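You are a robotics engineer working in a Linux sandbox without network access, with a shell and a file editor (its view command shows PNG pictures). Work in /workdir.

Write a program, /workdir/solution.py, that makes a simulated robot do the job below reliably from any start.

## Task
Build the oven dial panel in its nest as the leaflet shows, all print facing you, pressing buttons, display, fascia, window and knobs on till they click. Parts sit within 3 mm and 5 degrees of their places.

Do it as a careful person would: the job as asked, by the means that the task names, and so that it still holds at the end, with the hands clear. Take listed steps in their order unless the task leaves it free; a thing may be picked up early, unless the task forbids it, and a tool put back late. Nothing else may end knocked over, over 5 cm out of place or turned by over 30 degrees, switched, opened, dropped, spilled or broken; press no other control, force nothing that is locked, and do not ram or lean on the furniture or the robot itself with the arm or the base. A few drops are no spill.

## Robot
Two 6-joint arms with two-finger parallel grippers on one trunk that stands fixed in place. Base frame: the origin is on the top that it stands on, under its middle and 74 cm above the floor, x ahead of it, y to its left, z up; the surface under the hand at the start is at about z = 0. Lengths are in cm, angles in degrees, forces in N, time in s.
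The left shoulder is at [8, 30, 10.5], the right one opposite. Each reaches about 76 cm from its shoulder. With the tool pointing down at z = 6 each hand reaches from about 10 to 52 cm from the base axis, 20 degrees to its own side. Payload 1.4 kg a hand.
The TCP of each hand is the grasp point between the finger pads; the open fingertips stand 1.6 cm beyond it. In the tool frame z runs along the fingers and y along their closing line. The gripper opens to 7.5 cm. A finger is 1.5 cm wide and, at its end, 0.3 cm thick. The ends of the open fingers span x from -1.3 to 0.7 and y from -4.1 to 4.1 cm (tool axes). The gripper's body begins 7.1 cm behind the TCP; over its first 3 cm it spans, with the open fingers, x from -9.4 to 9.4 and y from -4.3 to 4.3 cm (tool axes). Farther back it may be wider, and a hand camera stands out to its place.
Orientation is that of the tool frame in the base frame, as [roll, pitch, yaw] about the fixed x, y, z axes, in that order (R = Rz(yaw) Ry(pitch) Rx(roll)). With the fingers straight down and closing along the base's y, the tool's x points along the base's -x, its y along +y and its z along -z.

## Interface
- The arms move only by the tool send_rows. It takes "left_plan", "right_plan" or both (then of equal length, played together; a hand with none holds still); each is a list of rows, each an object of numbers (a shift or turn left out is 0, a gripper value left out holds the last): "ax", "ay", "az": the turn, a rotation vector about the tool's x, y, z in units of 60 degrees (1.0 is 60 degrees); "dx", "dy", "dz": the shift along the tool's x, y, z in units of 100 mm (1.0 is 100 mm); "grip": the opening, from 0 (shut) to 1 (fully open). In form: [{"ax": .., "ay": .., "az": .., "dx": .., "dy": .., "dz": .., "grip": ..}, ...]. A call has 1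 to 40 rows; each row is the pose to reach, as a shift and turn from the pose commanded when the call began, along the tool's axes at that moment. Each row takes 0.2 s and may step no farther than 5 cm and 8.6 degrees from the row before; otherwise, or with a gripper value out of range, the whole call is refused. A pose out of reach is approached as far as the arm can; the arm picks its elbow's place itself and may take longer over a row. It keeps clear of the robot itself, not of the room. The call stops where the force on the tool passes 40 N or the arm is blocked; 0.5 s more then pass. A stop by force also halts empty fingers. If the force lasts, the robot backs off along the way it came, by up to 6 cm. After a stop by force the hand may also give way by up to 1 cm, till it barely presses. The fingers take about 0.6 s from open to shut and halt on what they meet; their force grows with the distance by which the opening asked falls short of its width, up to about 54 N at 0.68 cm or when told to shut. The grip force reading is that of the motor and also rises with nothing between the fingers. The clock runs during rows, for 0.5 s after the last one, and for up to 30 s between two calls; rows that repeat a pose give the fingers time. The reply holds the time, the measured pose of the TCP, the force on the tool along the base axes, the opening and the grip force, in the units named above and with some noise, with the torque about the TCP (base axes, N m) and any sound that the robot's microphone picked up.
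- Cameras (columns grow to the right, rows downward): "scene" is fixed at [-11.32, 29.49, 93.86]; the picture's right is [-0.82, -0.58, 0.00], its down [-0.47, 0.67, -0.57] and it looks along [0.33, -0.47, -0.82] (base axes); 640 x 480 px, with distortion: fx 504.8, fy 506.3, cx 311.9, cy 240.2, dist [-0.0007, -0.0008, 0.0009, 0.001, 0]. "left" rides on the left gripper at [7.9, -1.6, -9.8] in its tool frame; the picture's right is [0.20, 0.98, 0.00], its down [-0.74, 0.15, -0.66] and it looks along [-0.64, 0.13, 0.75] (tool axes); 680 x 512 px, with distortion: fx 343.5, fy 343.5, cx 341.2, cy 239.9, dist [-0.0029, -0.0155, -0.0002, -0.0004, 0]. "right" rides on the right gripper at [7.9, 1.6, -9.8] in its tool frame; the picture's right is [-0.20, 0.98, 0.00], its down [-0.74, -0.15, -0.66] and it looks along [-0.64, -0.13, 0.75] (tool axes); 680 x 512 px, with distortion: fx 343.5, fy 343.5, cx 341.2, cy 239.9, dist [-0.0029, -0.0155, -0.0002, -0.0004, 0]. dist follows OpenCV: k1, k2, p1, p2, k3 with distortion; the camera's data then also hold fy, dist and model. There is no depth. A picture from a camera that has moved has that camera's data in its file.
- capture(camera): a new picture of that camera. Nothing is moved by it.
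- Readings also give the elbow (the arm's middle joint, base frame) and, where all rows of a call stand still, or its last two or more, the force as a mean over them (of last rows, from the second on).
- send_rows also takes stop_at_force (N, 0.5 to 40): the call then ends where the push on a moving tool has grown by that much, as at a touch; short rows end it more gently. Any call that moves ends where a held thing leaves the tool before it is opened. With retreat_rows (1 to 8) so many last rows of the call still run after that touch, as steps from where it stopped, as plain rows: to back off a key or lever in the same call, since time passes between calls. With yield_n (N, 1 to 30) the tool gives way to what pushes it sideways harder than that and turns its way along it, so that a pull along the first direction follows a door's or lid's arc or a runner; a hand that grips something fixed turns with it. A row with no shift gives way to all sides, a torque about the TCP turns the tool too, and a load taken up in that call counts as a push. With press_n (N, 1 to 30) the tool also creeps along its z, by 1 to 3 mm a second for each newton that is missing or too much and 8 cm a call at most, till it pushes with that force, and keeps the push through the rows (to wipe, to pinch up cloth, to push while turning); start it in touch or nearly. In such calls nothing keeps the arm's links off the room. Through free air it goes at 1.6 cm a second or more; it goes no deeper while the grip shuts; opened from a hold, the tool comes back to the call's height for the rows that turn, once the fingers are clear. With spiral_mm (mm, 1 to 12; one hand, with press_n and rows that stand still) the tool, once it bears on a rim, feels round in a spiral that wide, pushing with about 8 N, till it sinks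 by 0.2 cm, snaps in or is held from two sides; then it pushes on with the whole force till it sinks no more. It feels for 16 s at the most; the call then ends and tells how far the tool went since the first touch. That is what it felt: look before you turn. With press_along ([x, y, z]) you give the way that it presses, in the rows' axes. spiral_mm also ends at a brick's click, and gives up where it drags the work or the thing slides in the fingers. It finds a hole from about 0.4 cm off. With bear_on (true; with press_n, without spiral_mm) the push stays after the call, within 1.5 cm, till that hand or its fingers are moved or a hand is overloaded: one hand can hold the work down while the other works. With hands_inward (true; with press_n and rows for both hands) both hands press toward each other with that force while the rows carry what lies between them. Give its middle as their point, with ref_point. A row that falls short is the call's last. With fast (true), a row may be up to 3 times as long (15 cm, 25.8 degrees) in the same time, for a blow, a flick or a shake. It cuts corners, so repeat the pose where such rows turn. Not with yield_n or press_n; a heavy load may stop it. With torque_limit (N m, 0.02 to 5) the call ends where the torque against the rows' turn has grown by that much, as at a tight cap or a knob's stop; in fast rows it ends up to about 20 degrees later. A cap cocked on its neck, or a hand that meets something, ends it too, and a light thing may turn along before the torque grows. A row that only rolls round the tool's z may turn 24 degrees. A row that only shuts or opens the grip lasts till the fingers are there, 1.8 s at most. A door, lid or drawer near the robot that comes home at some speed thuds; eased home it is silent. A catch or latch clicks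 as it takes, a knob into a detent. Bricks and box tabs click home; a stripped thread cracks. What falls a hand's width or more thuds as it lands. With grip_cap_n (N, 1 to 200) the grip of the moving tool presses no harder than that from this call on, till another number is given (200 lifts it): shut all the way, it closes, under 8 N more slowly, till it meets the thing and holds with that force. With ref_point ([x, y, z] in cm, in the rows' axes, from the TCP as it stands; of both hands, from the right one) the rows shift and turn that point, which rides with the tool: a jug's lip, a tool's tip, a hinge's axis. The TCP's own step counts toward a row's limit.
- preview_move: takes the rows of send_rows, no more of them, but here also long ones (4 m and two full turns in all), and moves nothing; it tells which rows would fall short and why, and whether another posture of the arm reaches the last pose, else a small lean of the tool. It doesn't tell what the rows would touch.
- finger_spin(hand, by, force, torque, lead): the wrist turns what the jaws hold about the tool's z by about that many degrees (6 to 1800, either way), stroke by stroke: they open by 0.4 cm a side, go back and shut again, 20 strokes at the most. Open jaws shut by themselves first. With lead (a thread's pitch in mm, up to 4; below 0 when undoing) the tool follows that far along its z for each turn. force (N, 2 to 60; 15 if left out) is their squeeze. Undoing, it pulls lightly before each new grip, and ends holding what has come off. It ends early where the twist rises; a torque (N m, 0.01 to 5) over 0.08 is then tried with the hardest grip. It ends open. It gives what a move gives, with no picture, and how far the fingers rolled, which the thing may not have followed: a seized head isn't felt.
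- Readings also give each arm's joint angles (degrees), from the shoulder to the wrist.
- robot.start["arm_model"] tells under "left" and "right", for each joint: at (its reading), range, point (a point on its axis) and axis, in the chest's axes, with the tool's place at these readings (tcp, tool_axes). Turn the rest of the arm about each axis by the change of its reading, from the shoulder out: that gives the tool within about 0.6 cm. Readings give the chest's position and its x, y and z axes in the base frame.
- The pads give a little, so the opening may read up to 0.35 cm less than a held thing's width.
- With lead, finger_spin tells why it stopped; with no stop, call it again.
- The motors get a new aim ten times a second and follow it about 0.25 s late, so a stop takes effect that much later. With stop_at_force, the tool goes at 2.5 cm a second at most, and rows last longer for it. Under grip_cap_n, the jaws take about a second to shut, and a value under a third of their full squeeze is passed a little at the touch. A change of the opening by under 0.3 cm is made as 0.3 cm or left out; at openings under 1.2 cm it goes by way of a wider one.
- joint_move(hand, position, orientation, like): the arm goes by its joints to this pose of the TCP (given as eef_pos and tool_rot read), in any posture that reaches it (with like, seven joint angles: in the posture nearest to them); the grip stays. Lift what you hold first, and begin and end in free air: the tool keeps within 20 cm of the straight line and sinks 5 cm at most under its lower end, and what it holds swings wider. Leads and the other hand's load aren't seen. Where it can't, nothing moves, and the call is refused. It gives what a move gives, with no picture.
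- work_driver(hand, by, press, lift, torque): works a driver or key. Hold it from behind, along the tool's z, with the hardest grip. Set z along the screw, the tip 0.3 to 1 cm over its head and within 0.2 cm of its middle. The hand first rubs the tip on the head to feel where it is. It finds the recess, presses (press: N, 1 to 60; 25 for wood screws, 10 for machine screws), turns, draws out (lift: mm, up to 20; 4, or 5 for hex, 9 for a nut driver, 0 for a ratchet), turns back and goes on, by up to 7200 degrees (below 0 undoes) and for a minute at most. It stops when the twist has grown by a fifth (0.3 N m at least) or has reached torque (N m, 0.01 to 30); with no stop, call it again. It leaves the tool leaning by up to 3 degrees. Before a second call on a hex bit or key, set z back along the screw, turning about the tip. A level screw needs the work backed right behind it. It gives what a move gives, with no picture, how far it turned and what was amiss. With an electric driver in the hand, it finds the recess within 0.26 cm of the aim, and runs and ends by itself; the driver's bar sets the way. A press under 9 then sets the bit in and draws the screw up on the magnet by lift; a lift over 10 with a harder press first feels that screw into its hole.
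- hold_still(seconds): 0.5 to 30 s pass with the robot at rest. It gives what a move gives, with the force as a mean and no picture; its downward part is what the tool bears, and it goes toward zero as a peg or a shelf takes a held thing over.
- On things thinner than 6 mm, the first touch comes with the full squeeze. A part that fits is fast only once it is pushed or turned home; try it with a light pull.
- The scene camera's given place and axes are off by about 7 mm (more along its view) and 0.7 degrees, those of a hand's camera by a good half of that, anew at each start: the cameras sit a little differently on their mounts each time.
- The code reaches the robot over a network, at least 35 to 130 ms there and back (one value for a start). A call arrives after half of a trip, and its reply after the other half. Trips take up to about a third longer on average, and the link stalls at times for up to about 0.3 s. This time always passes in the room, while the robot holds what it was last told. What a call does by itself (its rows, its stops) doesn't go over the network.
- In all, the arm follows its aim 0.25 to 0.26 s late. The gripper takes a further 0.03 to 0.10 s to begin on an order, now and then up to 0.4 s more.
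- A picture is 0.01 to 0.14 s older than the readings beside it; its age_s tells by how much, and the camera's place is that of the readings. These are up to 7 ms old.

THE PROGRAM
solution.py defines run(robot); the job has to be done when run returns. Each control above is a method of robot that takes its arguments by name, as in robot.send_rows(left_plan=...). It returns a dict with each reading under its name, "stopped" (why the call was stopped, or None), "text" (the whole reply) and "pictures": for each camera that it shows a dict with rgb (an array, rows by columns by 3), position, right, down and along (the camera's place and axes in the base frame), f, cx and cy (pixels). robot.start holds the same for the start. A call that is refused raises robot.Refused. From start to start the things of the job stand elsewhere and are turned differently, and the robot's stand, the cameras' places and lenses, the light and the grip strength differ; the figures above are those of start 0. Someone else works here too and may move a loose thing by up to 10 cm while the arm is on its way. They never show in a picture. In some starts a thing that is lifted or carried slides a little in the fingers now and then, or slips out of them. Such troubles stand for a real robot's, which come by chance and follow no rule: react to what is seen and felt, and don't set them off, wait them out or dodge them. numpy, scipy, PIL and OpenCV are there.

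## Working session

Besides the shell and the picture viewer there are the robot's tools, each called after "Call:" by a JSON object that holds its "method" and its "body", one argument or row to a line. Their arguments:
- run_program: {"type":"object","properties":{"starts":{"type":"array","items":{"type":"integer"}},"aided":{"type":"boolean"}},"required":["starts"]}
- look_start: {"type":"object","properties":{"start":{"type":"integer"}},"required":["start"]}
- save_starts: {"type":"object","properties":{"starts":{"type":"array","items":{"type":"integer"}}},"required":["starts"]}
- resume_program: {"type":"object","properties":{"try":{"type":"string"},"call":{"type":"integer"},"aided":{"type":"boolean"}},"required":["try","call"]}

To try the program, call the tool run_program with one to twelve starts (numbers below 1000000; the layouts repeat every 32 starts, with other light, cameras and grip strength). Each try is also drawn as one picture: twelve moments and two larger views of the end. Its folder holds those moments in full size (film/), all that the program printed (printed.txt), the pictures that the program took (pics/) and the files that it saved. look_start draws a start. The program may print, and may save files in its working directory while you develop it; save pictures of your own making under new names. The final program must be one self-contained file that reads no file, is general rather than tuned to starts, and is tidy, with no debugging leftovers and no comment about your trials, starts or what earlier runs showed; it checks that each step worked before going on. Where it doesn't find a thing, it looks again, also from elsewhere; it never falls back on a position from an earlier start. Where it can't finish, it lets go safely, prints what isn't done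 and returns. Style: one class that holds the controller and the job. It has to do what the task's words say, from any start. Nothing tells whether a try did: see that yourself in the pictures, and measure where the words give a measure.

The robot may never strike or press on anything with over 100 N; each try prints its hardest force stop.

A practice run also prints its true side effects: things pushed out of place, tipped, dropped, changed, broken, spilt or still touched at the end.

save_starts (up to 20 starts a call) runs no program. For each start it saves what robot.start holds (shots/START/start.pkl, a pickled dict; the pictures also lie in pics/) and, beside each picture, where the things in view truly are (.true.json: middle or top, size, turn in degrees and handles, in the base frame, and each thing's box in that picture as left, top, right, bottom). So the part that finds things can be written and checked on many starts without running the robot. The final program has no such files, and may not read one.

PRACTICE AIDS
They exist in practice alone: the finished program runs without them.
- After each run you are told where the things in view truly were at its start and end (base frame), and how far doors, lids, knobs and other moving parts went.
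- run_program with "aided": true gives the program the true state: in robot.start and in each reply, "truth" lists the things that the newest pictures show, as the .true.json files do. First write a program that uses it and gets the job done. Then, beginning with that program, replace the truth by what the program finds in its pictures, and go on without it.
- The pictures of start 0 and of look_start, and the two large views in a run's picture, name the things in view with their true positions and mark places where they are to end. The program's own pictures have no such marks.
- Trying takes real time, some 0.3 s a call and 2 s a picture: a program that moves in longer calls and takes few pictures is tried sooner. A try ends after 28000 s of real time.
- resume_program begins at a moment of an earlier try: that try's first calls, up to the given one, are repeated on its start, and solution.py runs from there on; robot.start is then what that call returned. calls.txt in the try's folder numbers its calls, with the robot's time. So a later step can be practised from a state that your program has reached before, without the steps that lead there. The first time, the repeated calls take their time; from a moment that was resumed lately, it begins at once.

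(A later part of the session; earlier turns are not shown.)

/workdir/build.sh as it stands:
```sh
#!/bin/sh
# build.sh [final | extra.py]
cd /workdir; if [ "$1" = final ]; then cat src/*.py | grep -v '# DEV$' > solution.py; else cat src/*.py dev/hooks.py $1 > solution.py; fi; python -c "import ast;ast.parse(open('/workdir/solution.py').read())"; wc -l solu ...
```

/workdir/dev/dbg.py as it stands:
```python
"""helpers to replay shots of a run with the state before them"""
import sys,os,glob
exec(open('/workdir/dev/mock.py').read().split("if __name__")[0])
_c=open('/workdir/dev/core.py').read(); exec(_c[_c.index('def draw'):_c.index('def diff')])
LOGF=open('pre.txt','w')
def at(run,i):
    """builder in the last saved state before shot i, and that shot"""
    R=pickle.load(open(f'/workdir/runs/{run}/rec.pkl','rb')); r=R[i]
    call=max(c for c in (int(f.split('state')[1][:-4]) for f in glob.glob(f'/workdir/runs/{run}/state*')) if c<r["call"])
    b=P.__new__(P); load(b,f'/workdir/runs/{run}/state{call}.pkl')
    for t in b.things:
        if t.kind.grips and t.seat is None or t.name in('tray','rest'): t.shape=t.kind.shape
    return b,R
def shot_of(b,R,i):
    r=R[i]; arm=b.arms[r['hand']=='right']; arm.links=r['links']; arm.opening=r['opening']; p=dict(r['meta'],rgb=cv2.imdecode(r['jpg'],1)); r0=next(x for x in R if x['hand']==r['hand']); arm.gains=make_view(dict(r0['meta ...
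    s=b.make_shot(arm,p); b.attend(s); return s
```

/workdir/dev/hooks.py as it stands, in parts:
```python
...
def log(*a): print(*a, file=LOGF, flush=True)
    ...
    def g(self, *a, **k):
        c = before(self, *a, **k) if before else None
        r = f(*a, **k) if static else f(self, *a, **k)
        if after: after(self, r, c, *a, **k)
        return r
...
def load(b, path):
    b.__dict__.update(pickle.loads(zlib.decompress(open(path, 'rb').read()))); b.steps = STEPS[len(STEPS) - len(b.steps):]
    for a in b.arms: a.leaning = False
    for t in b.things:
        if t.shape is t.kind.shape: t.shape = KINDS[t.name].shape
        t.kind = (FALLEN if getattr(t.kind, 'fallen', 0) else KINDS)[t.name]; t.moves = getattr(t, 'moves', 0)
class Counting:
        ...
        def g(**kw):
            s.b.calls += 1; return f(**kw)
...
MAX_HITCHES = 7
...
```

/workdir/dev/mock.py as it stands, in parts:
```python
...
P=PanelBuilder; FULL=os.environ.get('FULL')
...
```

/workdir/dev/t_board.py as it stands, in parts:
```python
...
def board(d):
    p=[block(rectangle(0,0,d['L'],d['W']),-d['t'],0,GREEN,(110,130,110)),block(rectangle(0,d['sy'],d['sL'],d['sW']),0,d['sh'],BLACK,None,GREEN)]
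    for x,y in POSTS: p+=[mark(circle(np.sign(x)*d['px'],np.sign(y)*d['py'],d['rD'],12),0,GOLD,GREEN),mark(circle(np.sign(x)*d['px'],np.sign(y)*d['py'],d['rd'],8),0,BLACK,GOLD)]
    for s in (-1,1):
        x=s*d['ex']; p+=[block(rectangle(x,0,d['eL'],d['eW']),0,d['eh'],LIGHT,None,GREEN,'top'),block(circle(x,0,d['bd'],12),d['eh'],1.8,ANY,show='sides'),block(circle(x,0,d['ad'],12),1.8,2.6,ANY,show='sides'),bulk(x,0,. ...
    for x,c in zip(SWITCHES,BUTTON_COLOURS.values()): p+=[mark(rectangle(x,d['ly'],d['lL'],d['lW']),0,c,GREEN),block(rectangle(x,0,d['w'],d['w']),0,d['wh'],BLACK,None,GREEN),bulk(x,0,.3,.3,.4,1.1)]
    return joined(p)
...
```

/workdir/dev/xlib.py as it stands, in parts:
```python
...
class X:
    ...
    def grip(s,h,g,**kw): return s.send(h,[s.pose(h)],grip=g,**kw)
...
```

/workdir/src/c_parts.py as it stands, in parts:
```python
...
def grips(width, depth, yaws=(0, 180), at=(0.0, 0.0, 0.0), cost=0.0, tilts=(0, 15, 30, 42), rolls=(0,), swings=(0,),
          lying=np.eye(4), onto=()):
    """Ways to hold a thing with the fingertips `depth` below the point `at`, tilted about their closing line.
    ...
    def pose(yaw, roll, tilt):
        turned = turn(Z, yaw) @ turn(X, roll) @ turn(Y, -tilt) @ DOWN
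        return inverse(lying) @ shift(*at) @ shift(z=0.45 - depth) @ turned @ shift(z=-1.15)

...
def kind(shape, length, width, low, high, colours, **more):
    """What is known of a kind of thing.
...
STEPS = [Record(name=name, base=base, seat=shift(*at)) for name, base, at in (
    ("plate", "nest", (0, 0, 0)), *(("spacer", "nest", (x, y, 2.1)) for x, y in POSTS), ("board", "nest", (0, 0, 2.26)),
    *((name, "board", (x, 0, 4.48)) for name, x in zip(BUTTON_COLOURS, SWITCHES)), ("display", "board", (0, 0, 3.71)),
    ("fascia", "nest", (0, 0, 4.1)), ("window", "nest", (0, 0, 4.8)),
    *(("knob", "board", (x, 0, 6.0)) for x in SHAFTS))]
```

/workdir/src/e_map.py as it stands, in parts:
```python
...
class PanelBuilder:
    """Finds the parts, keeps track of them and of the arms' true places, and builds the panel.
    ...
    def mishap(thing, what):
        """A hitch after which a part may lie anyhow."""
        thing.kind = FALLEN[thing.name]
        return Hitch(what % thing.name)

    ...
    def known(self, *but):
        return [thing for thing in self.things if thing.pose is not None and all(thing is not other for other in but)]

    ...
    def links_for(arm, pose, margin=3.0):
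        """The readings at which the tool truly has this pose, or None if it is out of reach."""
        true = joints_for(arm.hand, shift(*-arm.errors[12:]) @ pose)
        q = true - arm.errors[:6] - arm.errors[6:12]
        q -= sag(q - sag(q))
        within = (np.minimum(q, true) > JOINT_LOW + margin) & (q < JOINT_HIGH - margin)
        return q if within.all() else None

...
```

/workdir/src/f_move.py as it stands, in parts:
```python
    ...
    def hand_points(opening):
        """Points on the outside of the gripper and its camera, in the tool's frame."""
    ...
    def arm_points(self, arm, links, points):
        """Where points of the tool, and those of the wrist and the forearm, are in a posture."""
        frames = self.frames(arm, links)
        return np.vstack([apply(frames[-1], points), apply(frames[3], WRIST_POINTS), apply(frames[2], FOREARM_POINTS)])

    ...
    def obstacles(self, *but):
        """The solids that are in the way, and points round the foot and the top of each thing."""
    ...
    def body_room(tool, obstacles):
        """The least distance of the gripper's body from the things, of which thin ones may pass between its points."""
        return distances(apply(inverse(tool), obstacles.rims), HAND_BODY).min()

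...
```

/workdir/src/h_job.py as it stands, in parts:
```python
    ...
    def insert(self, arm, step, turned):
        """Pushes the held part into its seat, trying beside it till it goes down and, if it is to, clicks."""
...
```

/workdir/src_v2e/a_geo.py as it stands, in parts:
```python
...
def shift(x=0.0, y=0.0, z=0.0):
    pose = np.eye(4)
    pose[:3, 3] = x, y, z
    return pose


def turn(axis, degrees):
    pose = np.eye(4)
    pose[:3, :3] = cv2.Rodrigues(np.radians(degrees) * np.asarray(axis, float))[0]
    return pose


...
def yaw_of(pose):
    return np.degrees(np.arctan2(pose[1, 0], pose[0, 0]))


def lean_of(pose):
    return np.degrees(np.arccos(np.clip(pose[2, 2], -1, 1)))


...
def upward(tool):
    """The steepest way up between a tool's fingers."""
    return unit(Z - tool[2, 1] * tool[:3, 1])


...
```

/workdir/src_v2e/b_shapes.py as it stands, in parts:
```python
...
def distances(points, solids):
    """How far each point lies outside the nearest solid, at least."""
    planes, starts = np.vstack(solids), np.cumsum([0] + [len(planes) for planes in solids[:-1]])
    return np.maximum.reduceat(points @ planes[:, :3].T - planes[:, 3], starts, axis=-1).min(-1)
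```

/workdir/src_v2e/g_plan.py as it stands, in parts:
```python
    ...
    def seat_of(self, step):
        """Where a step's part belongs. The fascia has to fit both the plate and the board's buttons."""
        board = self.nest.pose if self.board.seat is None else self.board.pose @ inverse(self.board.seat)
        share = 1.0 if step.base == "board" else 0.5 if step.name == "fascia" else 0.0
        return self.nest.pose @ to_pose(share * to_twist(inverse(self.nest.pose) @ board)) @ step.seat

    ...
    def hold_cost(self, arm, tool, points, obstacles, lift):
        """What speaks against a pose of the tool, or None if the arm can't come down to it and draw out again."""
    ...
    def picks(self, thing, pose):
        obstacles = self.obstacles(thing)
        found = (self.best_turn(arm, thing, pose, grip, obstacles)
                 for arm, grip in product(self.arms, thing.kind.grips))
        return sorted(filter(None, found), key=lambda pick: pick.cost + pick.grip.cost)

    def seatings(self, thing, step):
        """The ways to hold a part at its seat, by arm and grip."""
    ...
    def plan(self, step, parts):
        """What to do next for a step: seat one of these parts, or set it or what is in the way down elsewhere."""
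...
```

```bash
cd /workdir/dev; export OMP_NUM_THREADS=1; cat > /tmp/t1.py <<'E'
exec(open('/workdir/dev/dbg.py').read())
d='/workdir/runs/031_start129'
L=open(d+'/log.txt').read().split('\n'); print([l[:150] for l in L if 'take display' in l or l.startswith('  nest')][:4])
f=min(glob.glob(d+'/state*'),key=lambda f:int(f.split('state')[1][:-4])); g=d+'/state%s.pkl'%[l for l in L if l.startswith('STEP display')][0].split('call ')[1].split()[0]
for ff in f,g:
    b=P.__new__(P); load(b,ff); t=b.named['display']; arm=b.arms[0]; ob=b.obstacles(t)
    print(t.pose[:3,3],yaw_of(t.pose),lean_of(t.pose),[(p.grip.width,p.grip.tilt,round(p.grip.skew),round(p.cost,1)) for p in b.picks(t,t.pose)],[(o.name,o.pose[:2,3].round()) for o in b.known(t) if np.hypot(*(o.pose-t.pose)[:2,3])<28])
def why(g):
    tool=t.pose@g.pose; pts=np.vstack([b.hand_points(min(g.width+m,7.5)) for m in (0,1.5)])
    L=[b.links_for(arm,shift(*(3*w))@tool) for w in (0*Z,Z,upward(tool))]
    if any(q is None for q in L): return 'R'+''.join(str(i) for i,q in enumerate(L) if q is None)
    p=b.arm_points(arm,L[0],pts); gap=min(distances(p+u*Z,ob.solids).min() for u in (0,1.5,3))
    c=b.hold_cost(arm,tool,pts,ob,3)
    return 'ok%.1f'%c if c is not None else 'lo%.2f'%p[:,2].min() if p[:,2].min()<-.25 else 'g%.1f/%.1f'%(gap,b.body_room(tool,ob)-1)
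for tilt in range(0,80,8):
    row=[]
    for sw in (0,8,15,22):
        G=grips(5.0,0.7,(90,270),tilts=(tilt,),swings=(sw,)); W=[why(g) for g in G]; W=[w for w in W if w!='R012']
        row.append('%-16s'%(','.join(W) or '-'))
    row.append('|')
    for ro in (0,10,20,28):
        G=grips(2.2,0.8,tilts=(tilt,),rolls=(ro,)); W=[why(g) for g in G]; W=[w for w in W if w!='R012']
        row.append('%-16s'%(','.join(W) or '-'))
    print(tilt,*row)
E
python /tmp/t1.py
```

```text
['  take display [45.15 69.66  1.17] left tilt 62 w 5.0  cost 1.9 q [ 48.  55.  48.  55. -16. -37.] call 562', '  take display [45.06 69.52  1.04] left tilt 72 w 5.0  cost 2.1 q [ 49.  51.  57.  47. -19. -38.] call 565', '  take display [40.19 33.91  1.25] left tilt 0 w 2.2  cost 0.8 q [ 1. 37. 82. 71. 18. 29.] call 585']
[45.28 69.27  1.17] 99.575764186355 34.892487205814845 [(5.0, 53, 15, np.float64(3.1))] [('rest', array([40., 59.])), ('board', array([35., 61.])), ('window', array([44., 55.]))]
[45.15 69.66  1.17] 99.67487376292738 34.87912857894399 [(5.0, 62, 0, np.float64(1.9)), (5.0, 72, 0, np.float64(2.2)), (5.0, 62, 8, np.float64(1.3)), (5.0, 72, 8, np.float64(1.6)), (5.0, 57, 8, np.float64(1.7)), (5.0, 57, 15, np.float64(1.5)), (5.0, 62, 15, np.float64(1.5)), (5.0, 53, 15, np.float64(2.0))] [('rest', array([39., 59.])), ('window', array([43., 55.]))]
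0 -                -                -                -                | -                -                -                -               
8 -                -                -                -                | -                -                -                -               
16 -                -                -                -                | -                -                -                -               
24 -                -                -                -                | -                -                -                -               
32 -                -                -                -                | -                -                -                -               
40 -                -                -                -                | -                -                -                R2              
48 -                -                -                -                | -                -                R12              lo-0.47         
56 -                ok1.9            ok1.6            lo-0.30          | -                -                lo-3.04          lo-2.57         
64 ok1.8            R12,ok1.3        ok1.6            ok4.4,lo-0.31    | -                lo-5.45          lo-5.09          lo-4.67         
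72 ok2.2            ok1.6,g0.2/-0.5  R2,g0.5/-0.5     g0.2/-0.6,lo-0.35 | lo-7.28          lo-7.28,R2       lo-7.04,R12      lo-6.68         
```

```bash
cd /workdir/dev; export OMP_NUM_THREADS=1 OPENBLAS_NUM_THREADS=1; cat > /tmp/t2.py <<'E'
exec(open('/workdir/dev/dbg.py').read())
b=P.__new__(P); load(b,'/workdir/runs/034_start135/state402.pkl'); t=b.named['blue']; S=b.seatings(t,b.steps[0])
print([(w.arm.hand,w.grip.tilt,round(yaw_of(w.turn)),round(w.cost,1)) for w in S]); w=b.plan(b.steps[0],[t]); print(w.seats,w.pick.arm.hand,yaw_of(w.place.turn),w.cost)
# which along-row seatings are still allowed for buttons with a neighbour, in any layout
n=0
for d in sorted(glob.glob('/workdir/runs/03[14]_*')):
    for l in open(d+'/log.txt'):
        if l.startswith(('STEP orange','STEP yellow','STEP blue','STEP green')) and '135' not in d:
            b=P.__new__(P); load(b,d+'/state%s.pkl'%l.split('call ')[1].split()[0]); st=b.steps[0]; t=b.named[st.name]; ob=b.obstacles(t)
            for arm,g in product(b.arms,t.kind.grips):
                if g.seats:
                    pts=np.vstack([b.hand_points(g.width+m) for m in (0,.5)])
                    for y in (90,270): n+=1; c=b.hold_cost(arm,b.seat_of(st)@turn(Z,y)@g.pose,pts,ob,3); c is None or print('ALLOWED',d,st.name,c)
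print(n)
E
python /tmp/t2.py; (timeout 400 python mock.py $(cat /tmp/states | tr ' ' '\n' | head -15) > /tmp/m1.txt 2>&1 &) ; timeout 400 python mock.py $(cat /tmp/states | tr ' ' '\n' | tail -15) > /tmp/m2.txt 2>&1; sleep 25; cat /tmp/m1.txt /tmp/m2.txt | sed 's/relays//; s/'"'"'//g' | cut -c1-130
```

```text
[('left', np.int64(15), 0, np.float64(0.2)), ('left', 0, 0, np.float64(0.1)), ('left', 15, 0, np.float64(0.3)), ('right', 15, 180, np.float64(1.2))]
False right 90.0 2.995874615017844
1152
100 calls 486 t 11 []  [yellow, display, display, fascia, knob] max cost 1.3
101 calls 417 t 7 []  [board, window] max cost 1.9
102 calls 435 t 9 []  [board, display, fascia] max cost 1.9
103 calls 488 t 11 []  [display, board, yellow, fascia, knob] max cost 1.9
104 calls 421 t 9 []  [board, fascia] max cost 1.3
105 calls 448 t 12 []  [display, board, fascia] max cost 1.6
106 calls 420 t 7 []  [board, board] max cost 0.9
107 calls 441 t 24 []  [board, display, fascia] max cost 1.2
96 calls 441 t 8 []  [board, display, window] max cost 1.9
97 calls 469 t 14 []  [yellow, display, fascia, knob] max cost 1.8
Not fitted: display, fascia, window, knob, knob (None).
98 calls 563 t 35 []  [plate, board, display, display, display, display, display, display, display, display, display, display, dis
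99 calls 399 t 7 []  [board] max cost 1.5
77 calls 445 t 11 []  [display, fascia, knob] max cost 1.6
78 calls 419 t 8 []  [board, window] max cost 0.7
79 calls 493 t 12 []  [yellow, display, display, fascia, knob] max cost 1.4
80 calls 404 t 7 []  [fascia] max cost 1.8
81 calls 405 t 7 []  [display] max cost 1.1
82 calls 470 t 11 []  [red, yellow, fascia, knob] max cost 2.1
83 calls 465 t 13 []  [plate, board, display, window] max cost 2.8
84 calls 491 t 20 []  [red, yellow, display, fascia, knob] max cost 1.2
85 calls 422 t 7 []  [display, window] max cost 1.2
86 calls 425 t 17 []  [board, fascia] max cost 1.7
87 calls 437 t 10 []  [board, display, fascia] max cost 1.1
89 calls 406 t 19 [tight -0.1]  [fascia] max cost 1.2
90 calls 472 t 23 []  [display, plate, board, fascia, window] max cost 1.1
91 calls 472 t 10 []  [board, yellow, fascia, knob] max cost 1.7
92 calls 436 t 10 []  [display, board, fascia] max cost 1.3
93 calls 418 t 11 []  [board, fascia] max cost 1.7
94 calls 433 t 8 []  [display, fascia] max cost 1.2
95 calls 405 t 7 []  [display] max cost 0.7
```

```bash
grep -A400 "^STEP display" /tmp/mock/log98.txt | grep "take \|set down\|taken" | head -14 | cut -c1-150; cd /workdir; grep -h "take display\|set down\|accept display" runs/034_start130/log.txt runs/028_start98/log.txt | cut -c1-150 | grep -A7 "take display \[57"
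```

```text
  take display [57.3  56.21  1.26] left tilt 53 w 5.0  cost 1.3 q [ 31.  58.  44.  51. -18. -24.] call 319
    taken: w 4.90 off [-0.   -0.02  0.    0.01 -0.   -4.  ]
  set down at [22.66 45.48  1.4 ] 30 lean 35 q [  46.    1.  126.   62.  -16. -108.]
  take display [22.66 45.48  1.3 ] left tilt 30 w 5.0  cost 0.2 q [ 50.  -2. 130.  52.   5.  72.] call 338
    taken: w 4.90 off [ 0.  0.  0.  0. -0. -0.]
  set down at [40.66 24.48  1.4 ] -90 lean 35 q [-8. 26. 94. 55.  1. 10.]
  take display [40.66 24.48  1.3 ] left tilt 30 w 5.0  cost 0.0 q [-8. 26. 94. 55.  1. 10.] call 357
    taken: w 4.90 off [-0. -0. -0. -0.  0. -0.]
  set down at [40.66 24.48  1.4 ] -90 lean 35 q [-8. 26. 94. 55.  1. 10.]
  take display [40.66 24.48  1.3 ] left tilt 30 w 5.0  cost 0.0 q [-8. 26. 94. 55.  1. 10.] call 374
    taken: w 4.90 off [-0. -0. -0. -0.  0. -0.]
  set down at [40.66 24.48  1.4 ] -90 lean 35 q [-8. 26. 94. 55.  1. 10.]
  take display [40.66 24.48  1.3 ] left tilt 30 w 5.0  cost 0.0 q [-8. 26. 94. 55.  1. 10.] call 391
    taken: w 4.90 off [-0. -0. -0. -0.  0.  0.]
  take display [57.3  56.34  1.26] left tilt 52 w 5.0  cost 1.5 q [ 31.  60.  40.  54. -18. -25.] call 457
      #106 accept display s0.86 n82 [57.51 56.09  1.26] yaw 96.7 lean 20.0 
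  set down at [22.6  45.49  1.4 ] 30 lean 35 q [  45.    0.  127.   62.  -16. -107.]
      #109 accept display s0.83 n152 [22.54 45.61  1.25] yaw 30.0 lean 20.5 
  take display [22.54 45.61  1.25] left tilt 0 w 2.2  cost 0.8 q [ 28.   6. 125.  51.  21.   5.] call 481
      #110 accept display s0.78 n125 [22.52 45.51  1.26] yaw 29.7 lean 19.0 
  set down at [46.6   0.52  3.3 ] 0 lean 0 q [ 37.  55.  44.  68.  -9. -35.]
  set down at [16.66 54.48  0.  ] 90 lean 0 q [ 69.  13. 114.  53.   1.  23.]
--
  take display [57.23 55.96  1.26] left tilt 52 w 5.0  cost 1.9 q [ 31.  59.  41.  54. -18. -24.] call 427
      #92 accept display s0.72 n132 [57.5  56.06  1.26] yaw 96.7 lean 20.2 
  set down at [22.58 45.44  1.4 ] 30 lean 35 q [  45.    0.  127.   62.  -15. -107.]
      #95 accept display s0.87 n160 [22.5  45.57  1.25] yaw 30.3 lean 20.4 
  take display [22.5  45.57  1.25] left tilt 0 w 2.2  cost 0.8 q [ 28.   6. 125.  52.  21.   5.] call 451
      #96 accept display s0.79 n118 [22.47 45.52  1.26] yaw 30.1 lean 20.1 
  set down at [46.59  0.46  3.3 ] 0 lean 0 q [ 37.  54.  46.  67.  -9. -35.]
```

```bash
cd /workdir; cat > /tmp/x_alarm.py <<'E'

_cp = PanelBuilder.check_panel; _sv = PanelBuilder.survey; ALARM = []
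def survey(self):
    _sv(self); p = self.named['plate']
    if not ALARM: ALARM.append(p.pose is not None and np.hypot(*(p.pose[:2, 3] - [27.7, 60.1])) < 1.5)
def check_panel(self, arm, step):
    _cp(self, arm, step)
    if ALARM[0] and step.name == 'blue':
        ALARM[0] = False; self.board.seat = None; self.steps.insert(0, STEPS[5]); raise self.mishap(self.board, 'FORCED ALARM %s')
PanelBuilder.check_panel = check_panel; PanelBuilder.survey = survey; MAX_HITCHES = 5
E
./build.sh /tmp/x_alarm.py; cp -r src src_v2f
```

```text
1985 solution.py
```

Call:
{"method": "run_program", "body": {
  "starts": [135,163,143,144,145,146,147,149,150,151,152,153]
}}

```text
start 135: the program ran to its end; ended at 1249 s after 700 calls; force stops 0; side effects: none; picture: runs/035_start135/film.png
truly, at the start (base frame, cm): grey back plate middle [18.2, 45.6, 1.4], turned -77.0 degrees; dial board middle [21.8, 15.7, 2.3], turned 133.0 degrees; brass spacer middle [25.0, -10.4, 1.3], turned -90.0 degrees; brass spacer middle [25.0, -14.2, 1.3], turned -90.0 degrees; brass spacer middle [24.9, -18.0, 1.3], turned -90.0 degrees; brass spacer middle [24.9, -21.8, 1.3], turned -90.0 degrees; red button middle [19.7, -22.4, 1.3], turned -90.0 degrees; orange button middle [19.8, -10.4, 1.3], turned -90.0 degrees; yellow button middle [19.7, -30.4, 1.3], turned -90.0 degrees; white button middle [19.7, -18.4, 1.3], turned -90.0 degrees; blue button middle [19.7, -26.4, 1.3], turned -90.0 degrees; green button middle [19.8, -14.4, 1.3], turned -90.0 degrees; silver-topped knob middle [24.9, -25.9, 1.3], turned -90.0 degrees; silver-topped knob middle [24.9, -30.6, 1.3], turned -90.0 degrees; digit display middle [30.9, 31.6, 0.8], turned 85.0 degrees; black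 fascia middle [47.7, -26.0, 1.7], turned -69.0 degrees
truly, at the end (base frame, cm): grey back plate middle [28.5, 14.5, 2.2], turned -90.0 degrees; dial board middle [28.6, 14.4, 4.6], turned -90.0 degrees; red button middle [28.6, 22.1, 4.4], turned -138.0 degrees; orange button middle [28.6, 20.3, 4.4], turned -105.0 degrees; yellow button middle [28.6, 18.5, 4.4], turned -16.0 degrees; white button middle [28.6, 10.3, 4.4], turned 151.0 degrees; blue button middle [28.6, 8.5, 4.4], turned -31.0 degrees; green button middle [28.6, 6.7, 4.4], turned 165.0 degrees; silver-topped knob middle [28.6, 3.8, 5.9], turned 75.0 degrees; silver-topped knob middle [28.6, 25.0, 5.9], turned 44.0 degrees; digit display middle [28.6, 14.4, 3.8], turned -90.0 degrees; black fascia middle [28.5, 14.5, 3.3], turned -90.0 degrees; display window middle [28.5, 14.5, 5.2], turned -90.0 degrees; board rest middle [39.8, 45.3, 0.7], turned -91.0 degrees; panel parts tray middle [22.3, -20.4, 0.6], turned -90.0 degrees
replan display

start 163: the program ran to its end; ended at 1174 s after 637 calls; force stops 0; side effects: none; picture: runs/035_start163/film.png
truly, at the start (base frame, cm): grey back plate middle [27.7, 60.1, 1.4], turned 93.0 degrees; dial board middle [29.6, 36.0, 3.1], turned -144.0 degrees; brass spacer middle [15.5, 11.4, 1.3], turned -73.0 degrees; brass spacer middle [16.6, 7.7, 1.3], turned -73.0 degrees; brass spacer middle [17.7, 4.1, 1.3], turned -73.0 degrees; brass spacer middle [18.8, 0.5, 1.3], turned -73.0 degrees; red button middle [14.0, -1.6, 1.3], turned -73.0 degrees; orange button middle [10.5, 9.9, 1.3], turned -73.0 degrees; yellow button middle [16.3, -9.3, 1.3], turned -73.0 degrees; white button middle [12.9, 2.2, 1.3],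 turned -73.0 degrees; blue button middle [15.2, -5.5, 1.3], turned -73.0 degrees; green button middle [11.7, 6.0, 1.3], turned -73.0 degrees; silver-topped knob middle [20.0, -3.5, 1.3], turned -73.0 degrees; silver-topped knob middle [21.4, -8.0, 1.3], turned -73.0 degrees; digit display middle [9.8, 56.3, 0.6], turned -37.0 degrees; black fascia middle [40.6, -1.6, 1.7], turned -82.0 degrees
truly, at the end (base frame, cm): grey back plate middle [28.5, 24.5, 2.2], turned -90.0 degrees; dial board middle [28.4, 24.5, 4.6], turned -90.0 degrees; red button middle [28.4, 32.2, 4.4], turned 2.0 degrees; orange button middle [28.4, 30.4, 4.4], turned -88.0 degrees; yellow button middle [28.4, 28.6, 4.4], turned -89.0 degrees; white button middle [28.4, 20.4, 4.4], turned 2.0 degrees; blue button middle [28.4, 18.6, 4.4], turned -87.0 degrees; green button middle [28.4, 16.8, 4.4], turned -88.0 degrees; silver-topped knob middle [28.4, 35.1, 5.9], turned -13.0 degrees; silver-topped knob middle [28.4, 13.9, 5.9], turned -12.0 degrees; digit display middle [28.4, 24.5, 3.8], turned -90.0 degrees; black fascia middle [28.4, 24.5, 3.3], turned -90.0 degrees; display window middle [28.4, 24.5, 5.2], turned -90.0 degrees; board rest middle [39.5, 54.5, 0.7], turned -90.0 degrees; leaflet middle [60.0, 31.1, 13.3], turned -84.0 degrees
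H:FORCED ALARM board

start 143: the program ran to its end; ended at 1168 s after 604 calls; force stops 0; side effects: none; picture: runs/035_start143/film.png
truly, at the start (base frame, cm): grey back plate middle [17.8, 49.5, 1.4], turned 73.0 degrees; dial board middle [33.5, 47.7, 3.1], turned -92.0 degrees; brass spacer middle [27.4, -9.2, 1.3], turned -93.0 degrees; brass spacer middle [27.2, -13.0, 1.3], turned -93.0 degrees; brass spacer middle [27.0, -16.8, 1.3], turned -93.0 degrees; brass spacer middle [26.8, -20.6, 1.3], turned -93.0 degrees; red button middle [21.6, -20.9, 1.3], turned -93.0 degrees; orange button middle [22.2, -9.0, 1.3], turned -93.0 degrees; yellow button middle [21.2, -28.9, 1.3], turned -93.0 degrees; white button middle [21.8, -16.9, 1.3], turned -93.0 degrees; blue button middle [21.4, -24.9, 1.3], turned -93.0 degrees; green button middle [22.0, -12.9, 1.3], turned -93.0 degrees; silver-topped knob middle [26.6, -24.7, 1.3], turned -93.0 degrees; silver-topped knob middle [26.4, -29.4, 1.3], turned -93.0 degrees; digit display middle [50.8, 48.1, 0.6], turned 118.0 degrees; black fascia middle [53.0, -25.7, 1.7], turned 82.0 degrees
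truly, at the end (base frame, cm): grey back plate middle [28.5, 14.5, 2.2], turned -90.0 degrees; dial board middle [28.4, 14.4, 4.6], turned -90.0 degrees; red button middle [28.4, 22.1, 4.4], turned -140.0 degrees; orange button middle [28.4, 20.3, 4.4], turned -107.0 degrees; yellow button middle [28.4, 18.5, 4.4], turned -17.0 degrees; white button middle [28.4, 10.3, 4.4], turned 148.0 degrees; blue button middle [28.4, 8.5, 4.4], turned 72.0 degrees; green button middle [28.4, 6.7, 4.4], turned 176.0 degrees; silver-topped knob middle [28.4, 25.0, 5.9], turned 28.0 degrees; silver-topped knob middle [28.4, 3.8, 5.9], turned 87.0 degrees; digit display middle [28.4, 14.4, 3.8], turned -90.0 degrees; black fascia middle [28.5, 14.5, 3.3], turned -90.0 degrees; display window middle [28.5, 14.5, 5.2], turned -90.0 degrees; board rest middle [36.5, 47.6, 0.7], turned -92.0 degrees; panel parts tray middle [24.3, -19.1, 0.6], turned -93.0 degrees; leaflet middle [59.5, 21.5, 13.3], turned -82.0 degrees

start 144: the program ran to its end; ended at 961 s after 553 calls; force stops 0; side effects: none; picture: runs/035_start144/film.png
truly, at the start (base frame, cm): grey back plate middle [26.5, 56.0, 1.4], turned -90.0 degrees; dial board middle [17.6, 53.8, 1.7], turned -101.0 degrees; brass spacer middle [17.9, 4.9, 1.3], turned -62.0 degrees; brass spacer middle [19.7, 1.6, 1.3], turned -62.0 degrees; brass spacer middle [21.5, -1.7, 1.3], turned -62.0 degrees; brass spacer middle [23.3, -5.1, 1.3], turned -62.0 degrees; red button middle [19.0, -8.1, 1.3], turned -62.0 degrees; orange button middle [13.3, 2.5, 1.3], turned -62.0 degrees; yellow button middle [22.8, -15.1, 1.3], turned -62.0 degrees; white button middle [17.1, -4.6, 1.3], turned -62.0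 degrees; blue button middle [20.9, -11.6, 1.3], turned -62.0 degrees; green button middle [15.2, -1.0, 1.3], turned -62.0 degrees; silver-topped knob middle [25.2, -8.7, 1.3], turned -62.0 degrees; silver-topped knob middle [27.5, -12.8, 1.3], turned -62.0 degrees; digit display middle [37.6, 46.5, 1.3], turned 96.0 degrees; black fascia middle [45.7, -10.7, 1.7], turned 136.0 degrees
truly, at the end (base frame, cm): grey back plate middle [28.5, 24.5, 2.2], turned -90.0 degrees; dial board middle [28.5, 24.5, 4.6], turned -90.0 degrees; red button middle [28.5, 32.2, 4.4], turned 15.0 degrees; orange button middle [28.5, 30.4, 4.4], turned -76.0 degrees; yellow button middle [28.5, 28.6, 4.4], turned 178.0 degrees; white button middle [28.5, 20.4, 4.4], turned 14.0 degrees; blue button middle [28.5, 18.6, 4.4], turned -121.0 degrees; green button middle [28.5, 16.8, 4.4], turned -76.0 degrees; silver-topped knob middle [28.5, 35.1, 5.9], turned 0.0 degrees; silver-topped knob middle [28.5, 13.9, 5.9], turned 104.0 degrees; digit display middle [28.5, 24.4, 3.8], turned -90.0 degrees; black fascia middle [28.5, 24.5, 3.3], turned -90.0 degrees; display window middle [28.5, 24.5, 5.2], turned -90.0 degrees; board rest middle [39.5, 54.5, 0.7], turned -90.0 degrees; leaflet middle [58.1, 25.0, 13.3], turned -86.0 degrees; panel parts tray middle [20.3, -5.1, 0.6], turned -62.0 degrees
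replan display

start 145: the program ran to its end; ended at 1011 s after 543 calls; force stops 0; side effects: none; picture: runs/035_start145/film.png
truly, at the start (base frame, cm): grey back plate middle [19.2, 8.5, 1.4], turned 107.0 degrees; dial board middle [32.6, 7.8, 3.1], turned -91.0 degrees; brass spacer middle [14.9, -44.6, 1.3], turned -60.0 degrees; brass spacer middle [16.8, -47.9, 1.3], turned -60.0 degrees; brass spacer middle [18.8, -51.2, 1.3], turned -60.0 degrees; brass spacer middle [20.7, -54.4, 1.3], turned -60.0 degrees; red button middle [16.5, -57.6, 1.3], turned -60.0 degrees; orange button middle [10.4, -47.2, 1.3], turned -60.0 degrees; yellow button middle [20.5, -64.5, 1.3], turned -60.0 degrees; white button middle [14.5, -54.1, 1.3], turned -60.0 degrees; blue button middle [18.5, -61.0, 1.3], turned -60.0 degrees; green button middle [12.4, -50.6, 1.3], turned -60.0 degrees; silver-topped knob middle [22.7, -58.0, 1.3], turned -60.0 degrees; silver-topped knob middle [25.1, -62.1, 1.3], turned -60.0 degrees; digit display middle [54.6, 12.6, 0.6], turned 112.0 degrees; black fascia middle [43.7, -56.4, 1.7], turned -121.0 degrees
truly, at the end (base frame, cm): grey back plate middle [28.5, -20.5, 2.2], turned -90.0 degrees; dial board middle [28.5, -20.5, 4.6], turned -90.0 degrees; brass spacer middle [27.1, -10.5, 2.0], turned 1.0 degrees; red button middle [28.5, -12.8, 4.4], turned 15.0 degrees; orange button middle [28.5, -14.6, 4.4], turned 105.0 degrees; yellow button middle [28.5, -16.4, 4.4], turned 106.0 degrees; blue button middle [28.5, -26.4, 4.4], turned -75.0 degrees; green button middle [28.5, -28.2, 4.4], turned -75.0 degrees; silver-topped knob middle [28.5, -9.9, 5.9], turned -2.0 degrees; silver-topped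 knob middle [28.5, -31.1, 5.9], turned -1.0 degrees; digit display middle [28.5, -20.6, 3.8], turned -91.0 degrees; black fascia middle [28.5, -20.5, 3.3], turned -90.0 degrees; display window middle [28.5, -20.5, 5.2], turned -89.0 degrees; panel parts tray middle [17.7, -54.5, 0.6], turned -60.0 degrees; pink parts rack middle [30.0, 72.5, 0.8], turned -90.0 degrees; board rest middle [35.6, 7.7, 0.7], turned -91.0 degrees

start 146: the program ran to its end; ended at 1540 s after 843 calls; force stops 0; side effects: none; picture: runs/035_start146/film.png
truly, at the start (base frame, cm): grey back plate middle [18.4, 52.9, 1.4], turned -102.0 degrees; dial board middle [46.2, 57.3, 2.6], turned 161.0 degrees; brass spacer middle [31.7, -8.4, 1.3], turned -92.0 degrees; brass spacer middle [31.6, -12.2, 1.3], turned -92.0 degrees; brass spacer middle [31.4, -16.0, 1.3], turned -92.0 degrees; brass spacer middle [31.3, -19.8, 1.3], turned -92.0 degrees; red button middle [26.1, -20.2, 1.3], turned -92.0 degrees; orange button middle [26.5, -8.2, 1.3], turned -92.0 degrees; yellow button middle [25.8, -28.2, 1.3], turned -92.0 degrees; white button middle [26.2, -16.2, 1.3], turned -92.0 degrees; blue button middle [25.9, -24.2, 1.3], turned -92.0 degrees; green button middle [26.4, -12.2, 1.3], turned -92.0 degrees; silver-topped knob middle [31.1, -23.9, 1.3], turned -92.0 degrees; silver-topped knob middle [31.0, -28.6, 1.3], turned -92.0 degrees; digit display middle [38.1, 32.3, 0.6], turned 113.0 degrees; black fascia middle [46.4, -22.7, 1.7], turned -80.0 degrees
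truly, at the end (base frame, cm): grey back plate middle [28.5, 14.5, 2.2], turned -90.0 degrees; dial board middle [28.5, 14.5, 4.6], turned -90.0 degrees; red button middle [28.5, 22.2, 4.4], turned 13.0 degrees; orange button middle [28.5, 20.4, 4.4], turned -168.0 degrees; yellow button middle [28.5, 18.6, 4.4], turned -47.0 degrees; white button middle [28.6, 10.4, 4.4], turned -123.0 degrees; blue button middle [28.6, 8.6, 4.4], turned -106.0 degrees; silver-topped knob middle [28.5, 25.1, 5.9], turned 29.0 degrees; digit display middle [28.5, 14.5, 3.8], turned -90.0 degrees; black fascia middle [28.5, 14.5, 3.3], turned -90.0 degrees; display window middle [28.5, 14.5, 5.2], turned -90.0 degrees; board rest middle [40.6, 48.8, 0.7], turned -91.0 degrees; panel parts tray middle [28.7, -18.3, 0.6], turned -92.0 degrees
H:the spacer isn't where it was; slid white; H:a straight move is out of reach

start 147: the program ran to its end; ended at 1047 s after 568 calls; force stops 0; side effects: none; picture: runs/035_start147/film.png
truly, at the start (base frame, cm): grey back plate middle [21.8, 17.9, 1.4], turned 90.0 degrees; dial board middle [35.7, 16.3, 3.1], turned -91.0 degrees; brass spacer middle [20.5, -38.1, 1.3], turned -92.0 degrees; brass spacer middle [20.4, -41.9, 1.3], turned -92.0 degrees; brass spacer middle [20.3, -45.7, 1.3], turned -92.0 degrees; brass spacer middle [20.1, -49.5, 1.3], turned -92.0 degrees; red button middle [14.9, -49.9, 1.3], turned -92.0 degrees; orange button middle [15.3, -37.9, 1.3], turned -92.0 degrees; yellow button middle [14.7, -57.9, 1.3], turned -92.0 degrees; white button middle [15.0, -45.9, 1.3], turned -92.0 degrees; blue button middle [14.8, -53.9, 1.3], turned -92.0 degrees; green button middle [15.2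, -41.9, 1.3], turned -92.0 degrees; silver-topped knob middle [20.0, -53.6, 1.3], turned -92.0 degrees; silver-topped knob middle [19.9, -58.3, 1.3], turned -92.0 degrees; digit display middle [47.5, 27.0, 0.6], turned 148.0 degrees; black fascia middle [36.1, -39.1, 1.7], turned -117.0 degrees
truly, at the end (base frame, cm): grey back plate middle [28.5, -15.5, 2.2], turned -90.0 degrees; dial board middle [28.4, -15.5, 4.6], turned -90.0 degrees; red button middle [28.4, -7.8, 4.4], turned -32.0 degrees; orange button middle [28.4, -9.6, 4.4], turned 103.0 degrees; yellow button middle [28.4, -11.4, 4.4], turned 73.0 degrees; white button middle [28.4, -19.6, 4.4], turned -34.0 degrees; blue button middle [28.4, -21.4, 4.4], turned -105.0 degrees; green button middle [28.4, -23.2, 4.4], turned 177.0 degrees; silver-topped knob middle [28.4, -26.1, 5.9], turned -33.0 degrees; silver-topped knob middle [28.4, -4.9, 5.9], turned 57.0 degrees; digit display middle [28.4, -15.5, 3.8], turned -90.0 degrees; black fascia middle [28.5, -15.5, 3.3], turned -90.0 degrees; display window middle [28.5, -15.5, 5.2], turned -90.0 degrees; panel parts tray middle [17.6, -48.0, 0.6], turned -92.0 degrees; board rest middle [38.7, 16.3, 0.7], turned -91.0 degrees; leaflet middle [58.3, -20.8, 13.3], turned -83.0 degrees

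start 149: the program ran to its end; ended at 808 s after 265 calls; force stops 0; side effects: none; picture: runs/035_start149/film.png
truly, at the start (base frame, cm): grey back plate middle [14.7, -4.4, 1.4], turned -94.0 degrees; dial board middle [37.2, 4.1, 3.1], turned -96.0 degrees; brass spacer middle [20.3, -48.6, 1.3], turned -85.0 degrees; brass spacer middle [20.6, -52.4, 1.3], turned -85.0 degrees; brass spacer middle [20.9, -56.2, 1.3], turned -85.0 degrees; brass spacer middle [21.2, -60.0, 1.3], turned -85.0 degrees; red button middle [16.1, -61.0, 1.3], turned -85.0 degrees; orange button middle [15.1, -49.0, 1.3], turned -85.0 degrees; yellow button middle [16.8, -69.0, 1.3], turned -85.0 degrees; white button middle [15.7, -57.0, 1.3], turned -85.0 degrees; blue button middle [16.4, -65.0, 1.3], turned -85.0 degrees; green button middle [15.4, -53.0, 1.3], turned -85.0 degrees; silver-topped knob middle [21.6, -64.0, 1.3], turned -85.0 degrees; silver-topped knob middle [22.0, -68.7, 1.3], turned -85.0 degrees; digit display middle [51.0, 17.7, 0.6], turned -54.0 degrees; black fascia middle [35.7, -61.9, 1.7], turned 115.0 degrees
truly, at the end (base frame, cm): grey back plate middle [14.7, -4.4, 1.4], turned -94.0 degrees; dial board middle [37.2, 4.1, 3.1], turned -96.0 degrees; brass spacer middle [20.3, -48.6, 1.3], turned -85.0 degrees; brass spacer middle [20.6, -52.4, 1.3], turned -85.0 degrees; brass spacer middle [20.9, -56.2, 1.3], turned -85.0 degrees; brass spacer middle [21.2, -60.0, 1.3], turned -85.0 degrees; red button middle [16.1, -61.0, 1.3], turned -85.0 degrees; orange button middle [15.1, -49.0, 1.3], turned -85.0 degrees; yellow button middle [16.8, -69.0, 1.3], turned -85.0 degrees; white button middle [15.7, -57.0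, 1.3], turned -85.0 degrees; blue button middle [16.4, -65.0, 1.3], turned -85.0 degrees; green button middle [15.4, -53.0, 1.3], turned -85.0 degrees; silver-topped knob middle [21.6, -64.0, 1.3], turned -85.0 degrees; silver-topped knob middle [22.0, -68.7, 1.3], turned -85.0 degrees; digit display middle [51.0, 17.7, 0.6], turned -54.0 degrees; black fascia middle [35.7, -61.9, 1.7], turned 115.0 degrees
FAILED RuntimeError('hitches') 17 left
H:the fingers met something over the plate; H:the fingers met something over the plate; H:the fingers met something over the plate; H:the fingers met something over the plate; H:the fingers met something over the plate

start 150: the program ran to its end; ended at 1036 s after 600 calls; force stops 0; side effects: none; picture: runs/035_start150/film.png
truly, at the start (base frame, cm): grey back plate middle [16.2, 60.3, 1.4], turned 59.0 degrees; dial board middle [31.6, 32.8, 2.9], turned 149.0 degrees; brass spacer middle [29.4, 3.0, 1.3], turned -101.0 degrees; brass spacer middle [28.7, -0.7, 1.3], turned -101.0 degrees; brass spacer middle [27.9, -4.5, 1.3], turned -101.0 degrees; brass spacer middle [27.2, -8.2, 1.3], turned -101.0 degrees; red button middle [22.0, -7.7, 1.3], turned -101.0 degrees; orange button middle [24.3, 4.0, 1.3], turned -101.0 degrees; yellow button middle [20.4, -15.6, 1.3], turned -101.0 degrees; white button middle [22.8, -3.8, 1.3], turned -101.0 degrees; blue button middle [21.2, -11.7, 1.3], turned -101.0 degrees; green button middle [23.6, 0.1, 1.3], turned -101.0 degrees; silver-topped knob middle [26.4, -12.2, 1.3], turned -101.0 degrees; silver-topped knob middle [25.5, -16.8, 1.3], turned -101.0 degrees; digit display middle [40.9, 58.8, 0.9], turned -55.0 degrees; black fascia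 middle [43.8, -20.8, 1.7], turned -99.0 degrees
truly, at the end (base frame, cm): grey back plate middle [28.5, 24.5, 2.2], turned -90.0 degrees; dial board middle [28.4, 24.6, 4.6], turned -90.0 degrees; red button middle [28.4, 32.3, 4.4], turned -42.0 degrees; orange button middle [28.4, 30.5, 4.4], turned -144.0 degrees; yellow button middle [28.4, 28.7, 4.4], turned 127.0 degrees; white button middle [28.4, 20.5, 4.4], turned -40.0 degrees; blue button middle [28.4, 18.7, 4.4], turned 168.0 degrees; green button middle [28.4, 16.9, 4.4], turned -131.0 degrees; silver-topped knob middle [28.4, 35.2, 5.9], turned -132.0 degrees; silver-topped knob middle [28.4, 14.0, 5.9], turned 124.0 degrees; digit display middle [28.4, 24.5, 3.8], turned -90.0 degrees; black fascia middle [28.5, 24.5, 3.3], turned -90.0 degrees; display window middle [28.5, 24.5, 5.2], turned -90.0 degrees; board rest middle [41.2, 56.4, 0.7], turned -75.0 degrees; leaflet middle [56.4, 21.7, 13.3], turned -89.0 degrees; panel parts tray middle [24.9, -6.3, 0.6], turned -101.0 degrees
surprise

start 151: the program ran to its end; ended at 1178 s after 616 calls; force stops 0; side effects: none; picture: runs/035_start151/film.png
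truly, at the start (base frame, cm): grey back plate middle [16.8, 58.5, 1.4], turned -66.0 degrees; dial board middle [33.3, 22.2, 2.8], turned -104.0 degrees; brass spacer middle [19.0, 4.8, 1.3], turned -84.0 degrees; brass spacer middle [19.4, 1.0, 1.3], turned -84.0 degrees; brass spacer middle [19.8, -2.8, 1.3], turned -84.0 degrees; brass spacer middle [20.2, -6.6, 1.3], turned -84.0 degrees; red button middle [15.1, -7.7, 1.3], turned -84.0 degrees; orange button middle [13.8, 4.2, 1.3], turned -84.0 degrees; yellow button middle [15.9, -15.7, 1.3], turned -84.0 degrees; white button middle [14.7, -3.7, 1.3], turned -84.0 degrees; blue button middle [15.5, -11.7, 1.3], turned -84.0 degrees; green button middle [14.3, 0.2, 1.3], turned -84.0 degrees; silver-topped knob middle [20.6, -10.7, 1.3], turned -84.0 degrees; silver-topped knob middle [21.1, -15.3, 1.3], turned -84.0 degrees; digit display middle [53.7, 62.6, 0.6], turned 160.0 degrees; black fascia middle [43.6, -6.1, 1.7], turned 95.0 degrees
truly, at the end (base frame, cm): grey back plate middle [28.5, 24.5, 2.2], turned -90.0 degrees; dial board middle [28.4, 24.4, 4.6], turned -90.0 degrees; red button middle [28.4, 32.1, 4.4], turned -9.0 degrees; orange button middle [28.4, 30.3, 4.4], turned -100.0 degrees; yellow button middle [28.4, 28.5, 4.4], turned 170.0 degrees; white button middle [28.4, 20.3, 4.4], turned -9.0 degrees; blue button middle [28.4, 18.5, 4.4], turned -127.0 degrees; green button middle [28.4, 16.7, 4.4], turned -99.0 degrees; silver-topped knob middle [28.4, 35.0, 5.9], turned -37.0 degrees; silver-topped knob middle [28.4, 13.8, 5.9], turned -112.0 degrees; digit display middle [28.4, 24.5, 3.8], turned -90.0 degrees; black fascia middle [28.5, 24.5, 3.3], turned -90.0 degrees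; display window middle [28.5, 24.5, 5.2], turned -90.0 degrees; board rest middle [40.5, 51.9, 0.7], turned -85.0 degrees; leaflet middle [58.9, 28.2, 13.3], turned -90.0 degrees
H:the spacer isn't where it was; slid display

start 152: the program ran to its end; ended at 1044 s after 603 calls; force stops 0; side effects: none; picture: runs/035_start152/film.png
truly, at the start (base frame, cm): grey back plate middle [14.6, 2.7, 1.4], turned -93.0 degrees; dial board middle [30.3, 30.3, 3.1], turned -77.0 degrees; brass spacer middle [24.9, -30.4, 1.3], turned -81.0 degrees; brass spacer middle [25.6, -34.1, 1.3], turned -81.0 degrees; brass spacer middle [26.2, -37.9, 1.3], turned -81.0 degrees; brass spacer middle [26.8, -41.6, 1.3], turned -81.0 degrees; red button middle [21.7, -43.0, 1.3], turned -81.0 degrees; orange button middle [19.8, -31.2, 1.3], turned -81.0 degrees; yellow button middle [23.0, -50.9, 1.3], turned -81.0 degrees; white button middle [21.1, -39.1, 1.3], turned -81.0 degrees; blue button middle [22.4, -47.0, 1.3], turned -81.0 degrees; green button middle [20.4, -35.1, 1.3], turned -81.0 degrees; silver-topped knob middle [27.4, -45.7, 1.3], turned -81.0 degrees; silver-topped knob middle [28.2, -50.3, 1.3], turned -81.0 degrees; digit display middle [60.2, 23.4, 0.6], turned 174.0 degrees; black fascia middle [50.1, -44.7, 1.7], turned 12.0 degrees
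truly, at the end (base frame, cm): grey back plate middle [28.5, -5.5, 2.2], turned -90.0 degrees; dial board middle [28.5, -5.5, 4.6], turned -90.0 degrees; red button middle [28.5, 2.2, 4.4], turned 40.0 degrees; orange button middle [28.5, 0.4, 4.4], turned -35.0 degrees; yellow button middle [28.5, -1.4, 4.4], turned 54.0 degrees; white button middle [28.5, -9.6, 4.4], turned -51.0 degrees; blue button middle [28.5, -11.4, 4.4], turned 56.0 degrees; green button middle [28.5, -13.2, 4.4], turned -20.0 degrees; silver-topped knob middle [28.5, 5.1, 5.9], turned 40.0 degrees; silver-topped knob middle [28.5, -16.1, 5.9], turned -36.0 degrees; digit display middle [28.5, -5.5, 3.8], turned -89.0 degrees; black fascia middle [28.5, -5.5, 3.3], turned -90.0 degrees; display window middle [28.5, -5.5, 5.2], turned -90.0 degrees; panel parts tray middle [24.0, -40.6, 0.6], turned -81.0 degrees; board rest middle [34.9, 30.4, 0.7], turned -86.0 degrees

start 153: the program ran to its end; ended at 1005 s after 549 calls; force stops 0; side effects: none; picture: runs/035_start153/film.png
truly, at the start (base frame, cm): grey back plate middle [18.2, 55.6, 1.4], turned 94.0 degrees; dial board middle [35.5, 56.0, 3.1], turned -89.0 degrees; brass spacer middle [25.5, 1.7, 1.3], turned -105.0 degrees; brass spacer middle [24.5, -2.0, 1.3], turned -105.0 degrees; brass spacer middle [23.5, -5.6, 1.3], turned -105.0 degrees; brass spacer middle [22.5, -9.3, 1.3], turned -105.0 degrees; red button middle [17.3, -8.5, 1.3], turned -105.0 degrees; orange button middle [20.5, 3.1, 1.3], turned -105.0 degrees; yellow button middle [15.2, -16.2, 1.3], turned -105.0 degrees; white button middle [18.4, -4.6, 1.3], turned -105.0 degrees; blue button middle [16.3, -12.4, 1.3],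 turned -105.0 degrees; green button middle [19.5, -0.8, 1.3], turned -105.0 degrees; silver-topped knob middle [21.4, -13.3, 1.3], turned -105.0 degrees; silver-topped knob middle [20.2, -17.8, 1.3], turned -105.0 degrees; digit display middle [53.4, 56.4, 0.6], turned -103.0 degrees; black fascia middle [44.9, -5.1, 1.7], turned -142.0 degrees
truly, at the end (base frame, cm): grey back plate middle [28.5, 24.5, 2.2], turned -90.0 degrees; dial board middle [28.5, 24.5, 4.6], turned -90.0 degrees; red button middle [28.5, 32.2, 4.4], turned -31.0 degrees; orange button middle [28.5, 30.4, 4.4], turned -136.0 degrees; yellow button middle [28.5, 28.6, 4.4], turned 148.0 degrees; white button middle [28.5, 20.4, 4.4], turned -32.0 degrees; blue button middle [28.5, 18.6, 4.4], turned -150.0 degrees; green button middle [28.5, 16.8, 4.4], turned -121.0 degrees; silver-topped knob middle [28.5, 35.1, 5.9], turned -105.0 degrees; silver-topped knob middle [28.5, 13.9, 5.9], turned 134.0 degrees; digit display middle [28.5, 24.4, 3.8], turned -90.0 degrees; black fascia middle [28.5, 24.5, 3.3], turned -90.0 degrees; display window middle [28.5, 24.5, 5.2], turned -90.0 degrees; board rest middle [38.5, 56.1, 0.7], turned -89.0 degrees; leaflet middle [58.8, 30.1, 13.3], turned -93.0 degrees; panel parts tray middle [20.4, -7.3, 0.6], turned -105.0 degrees
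tight -0.1
```

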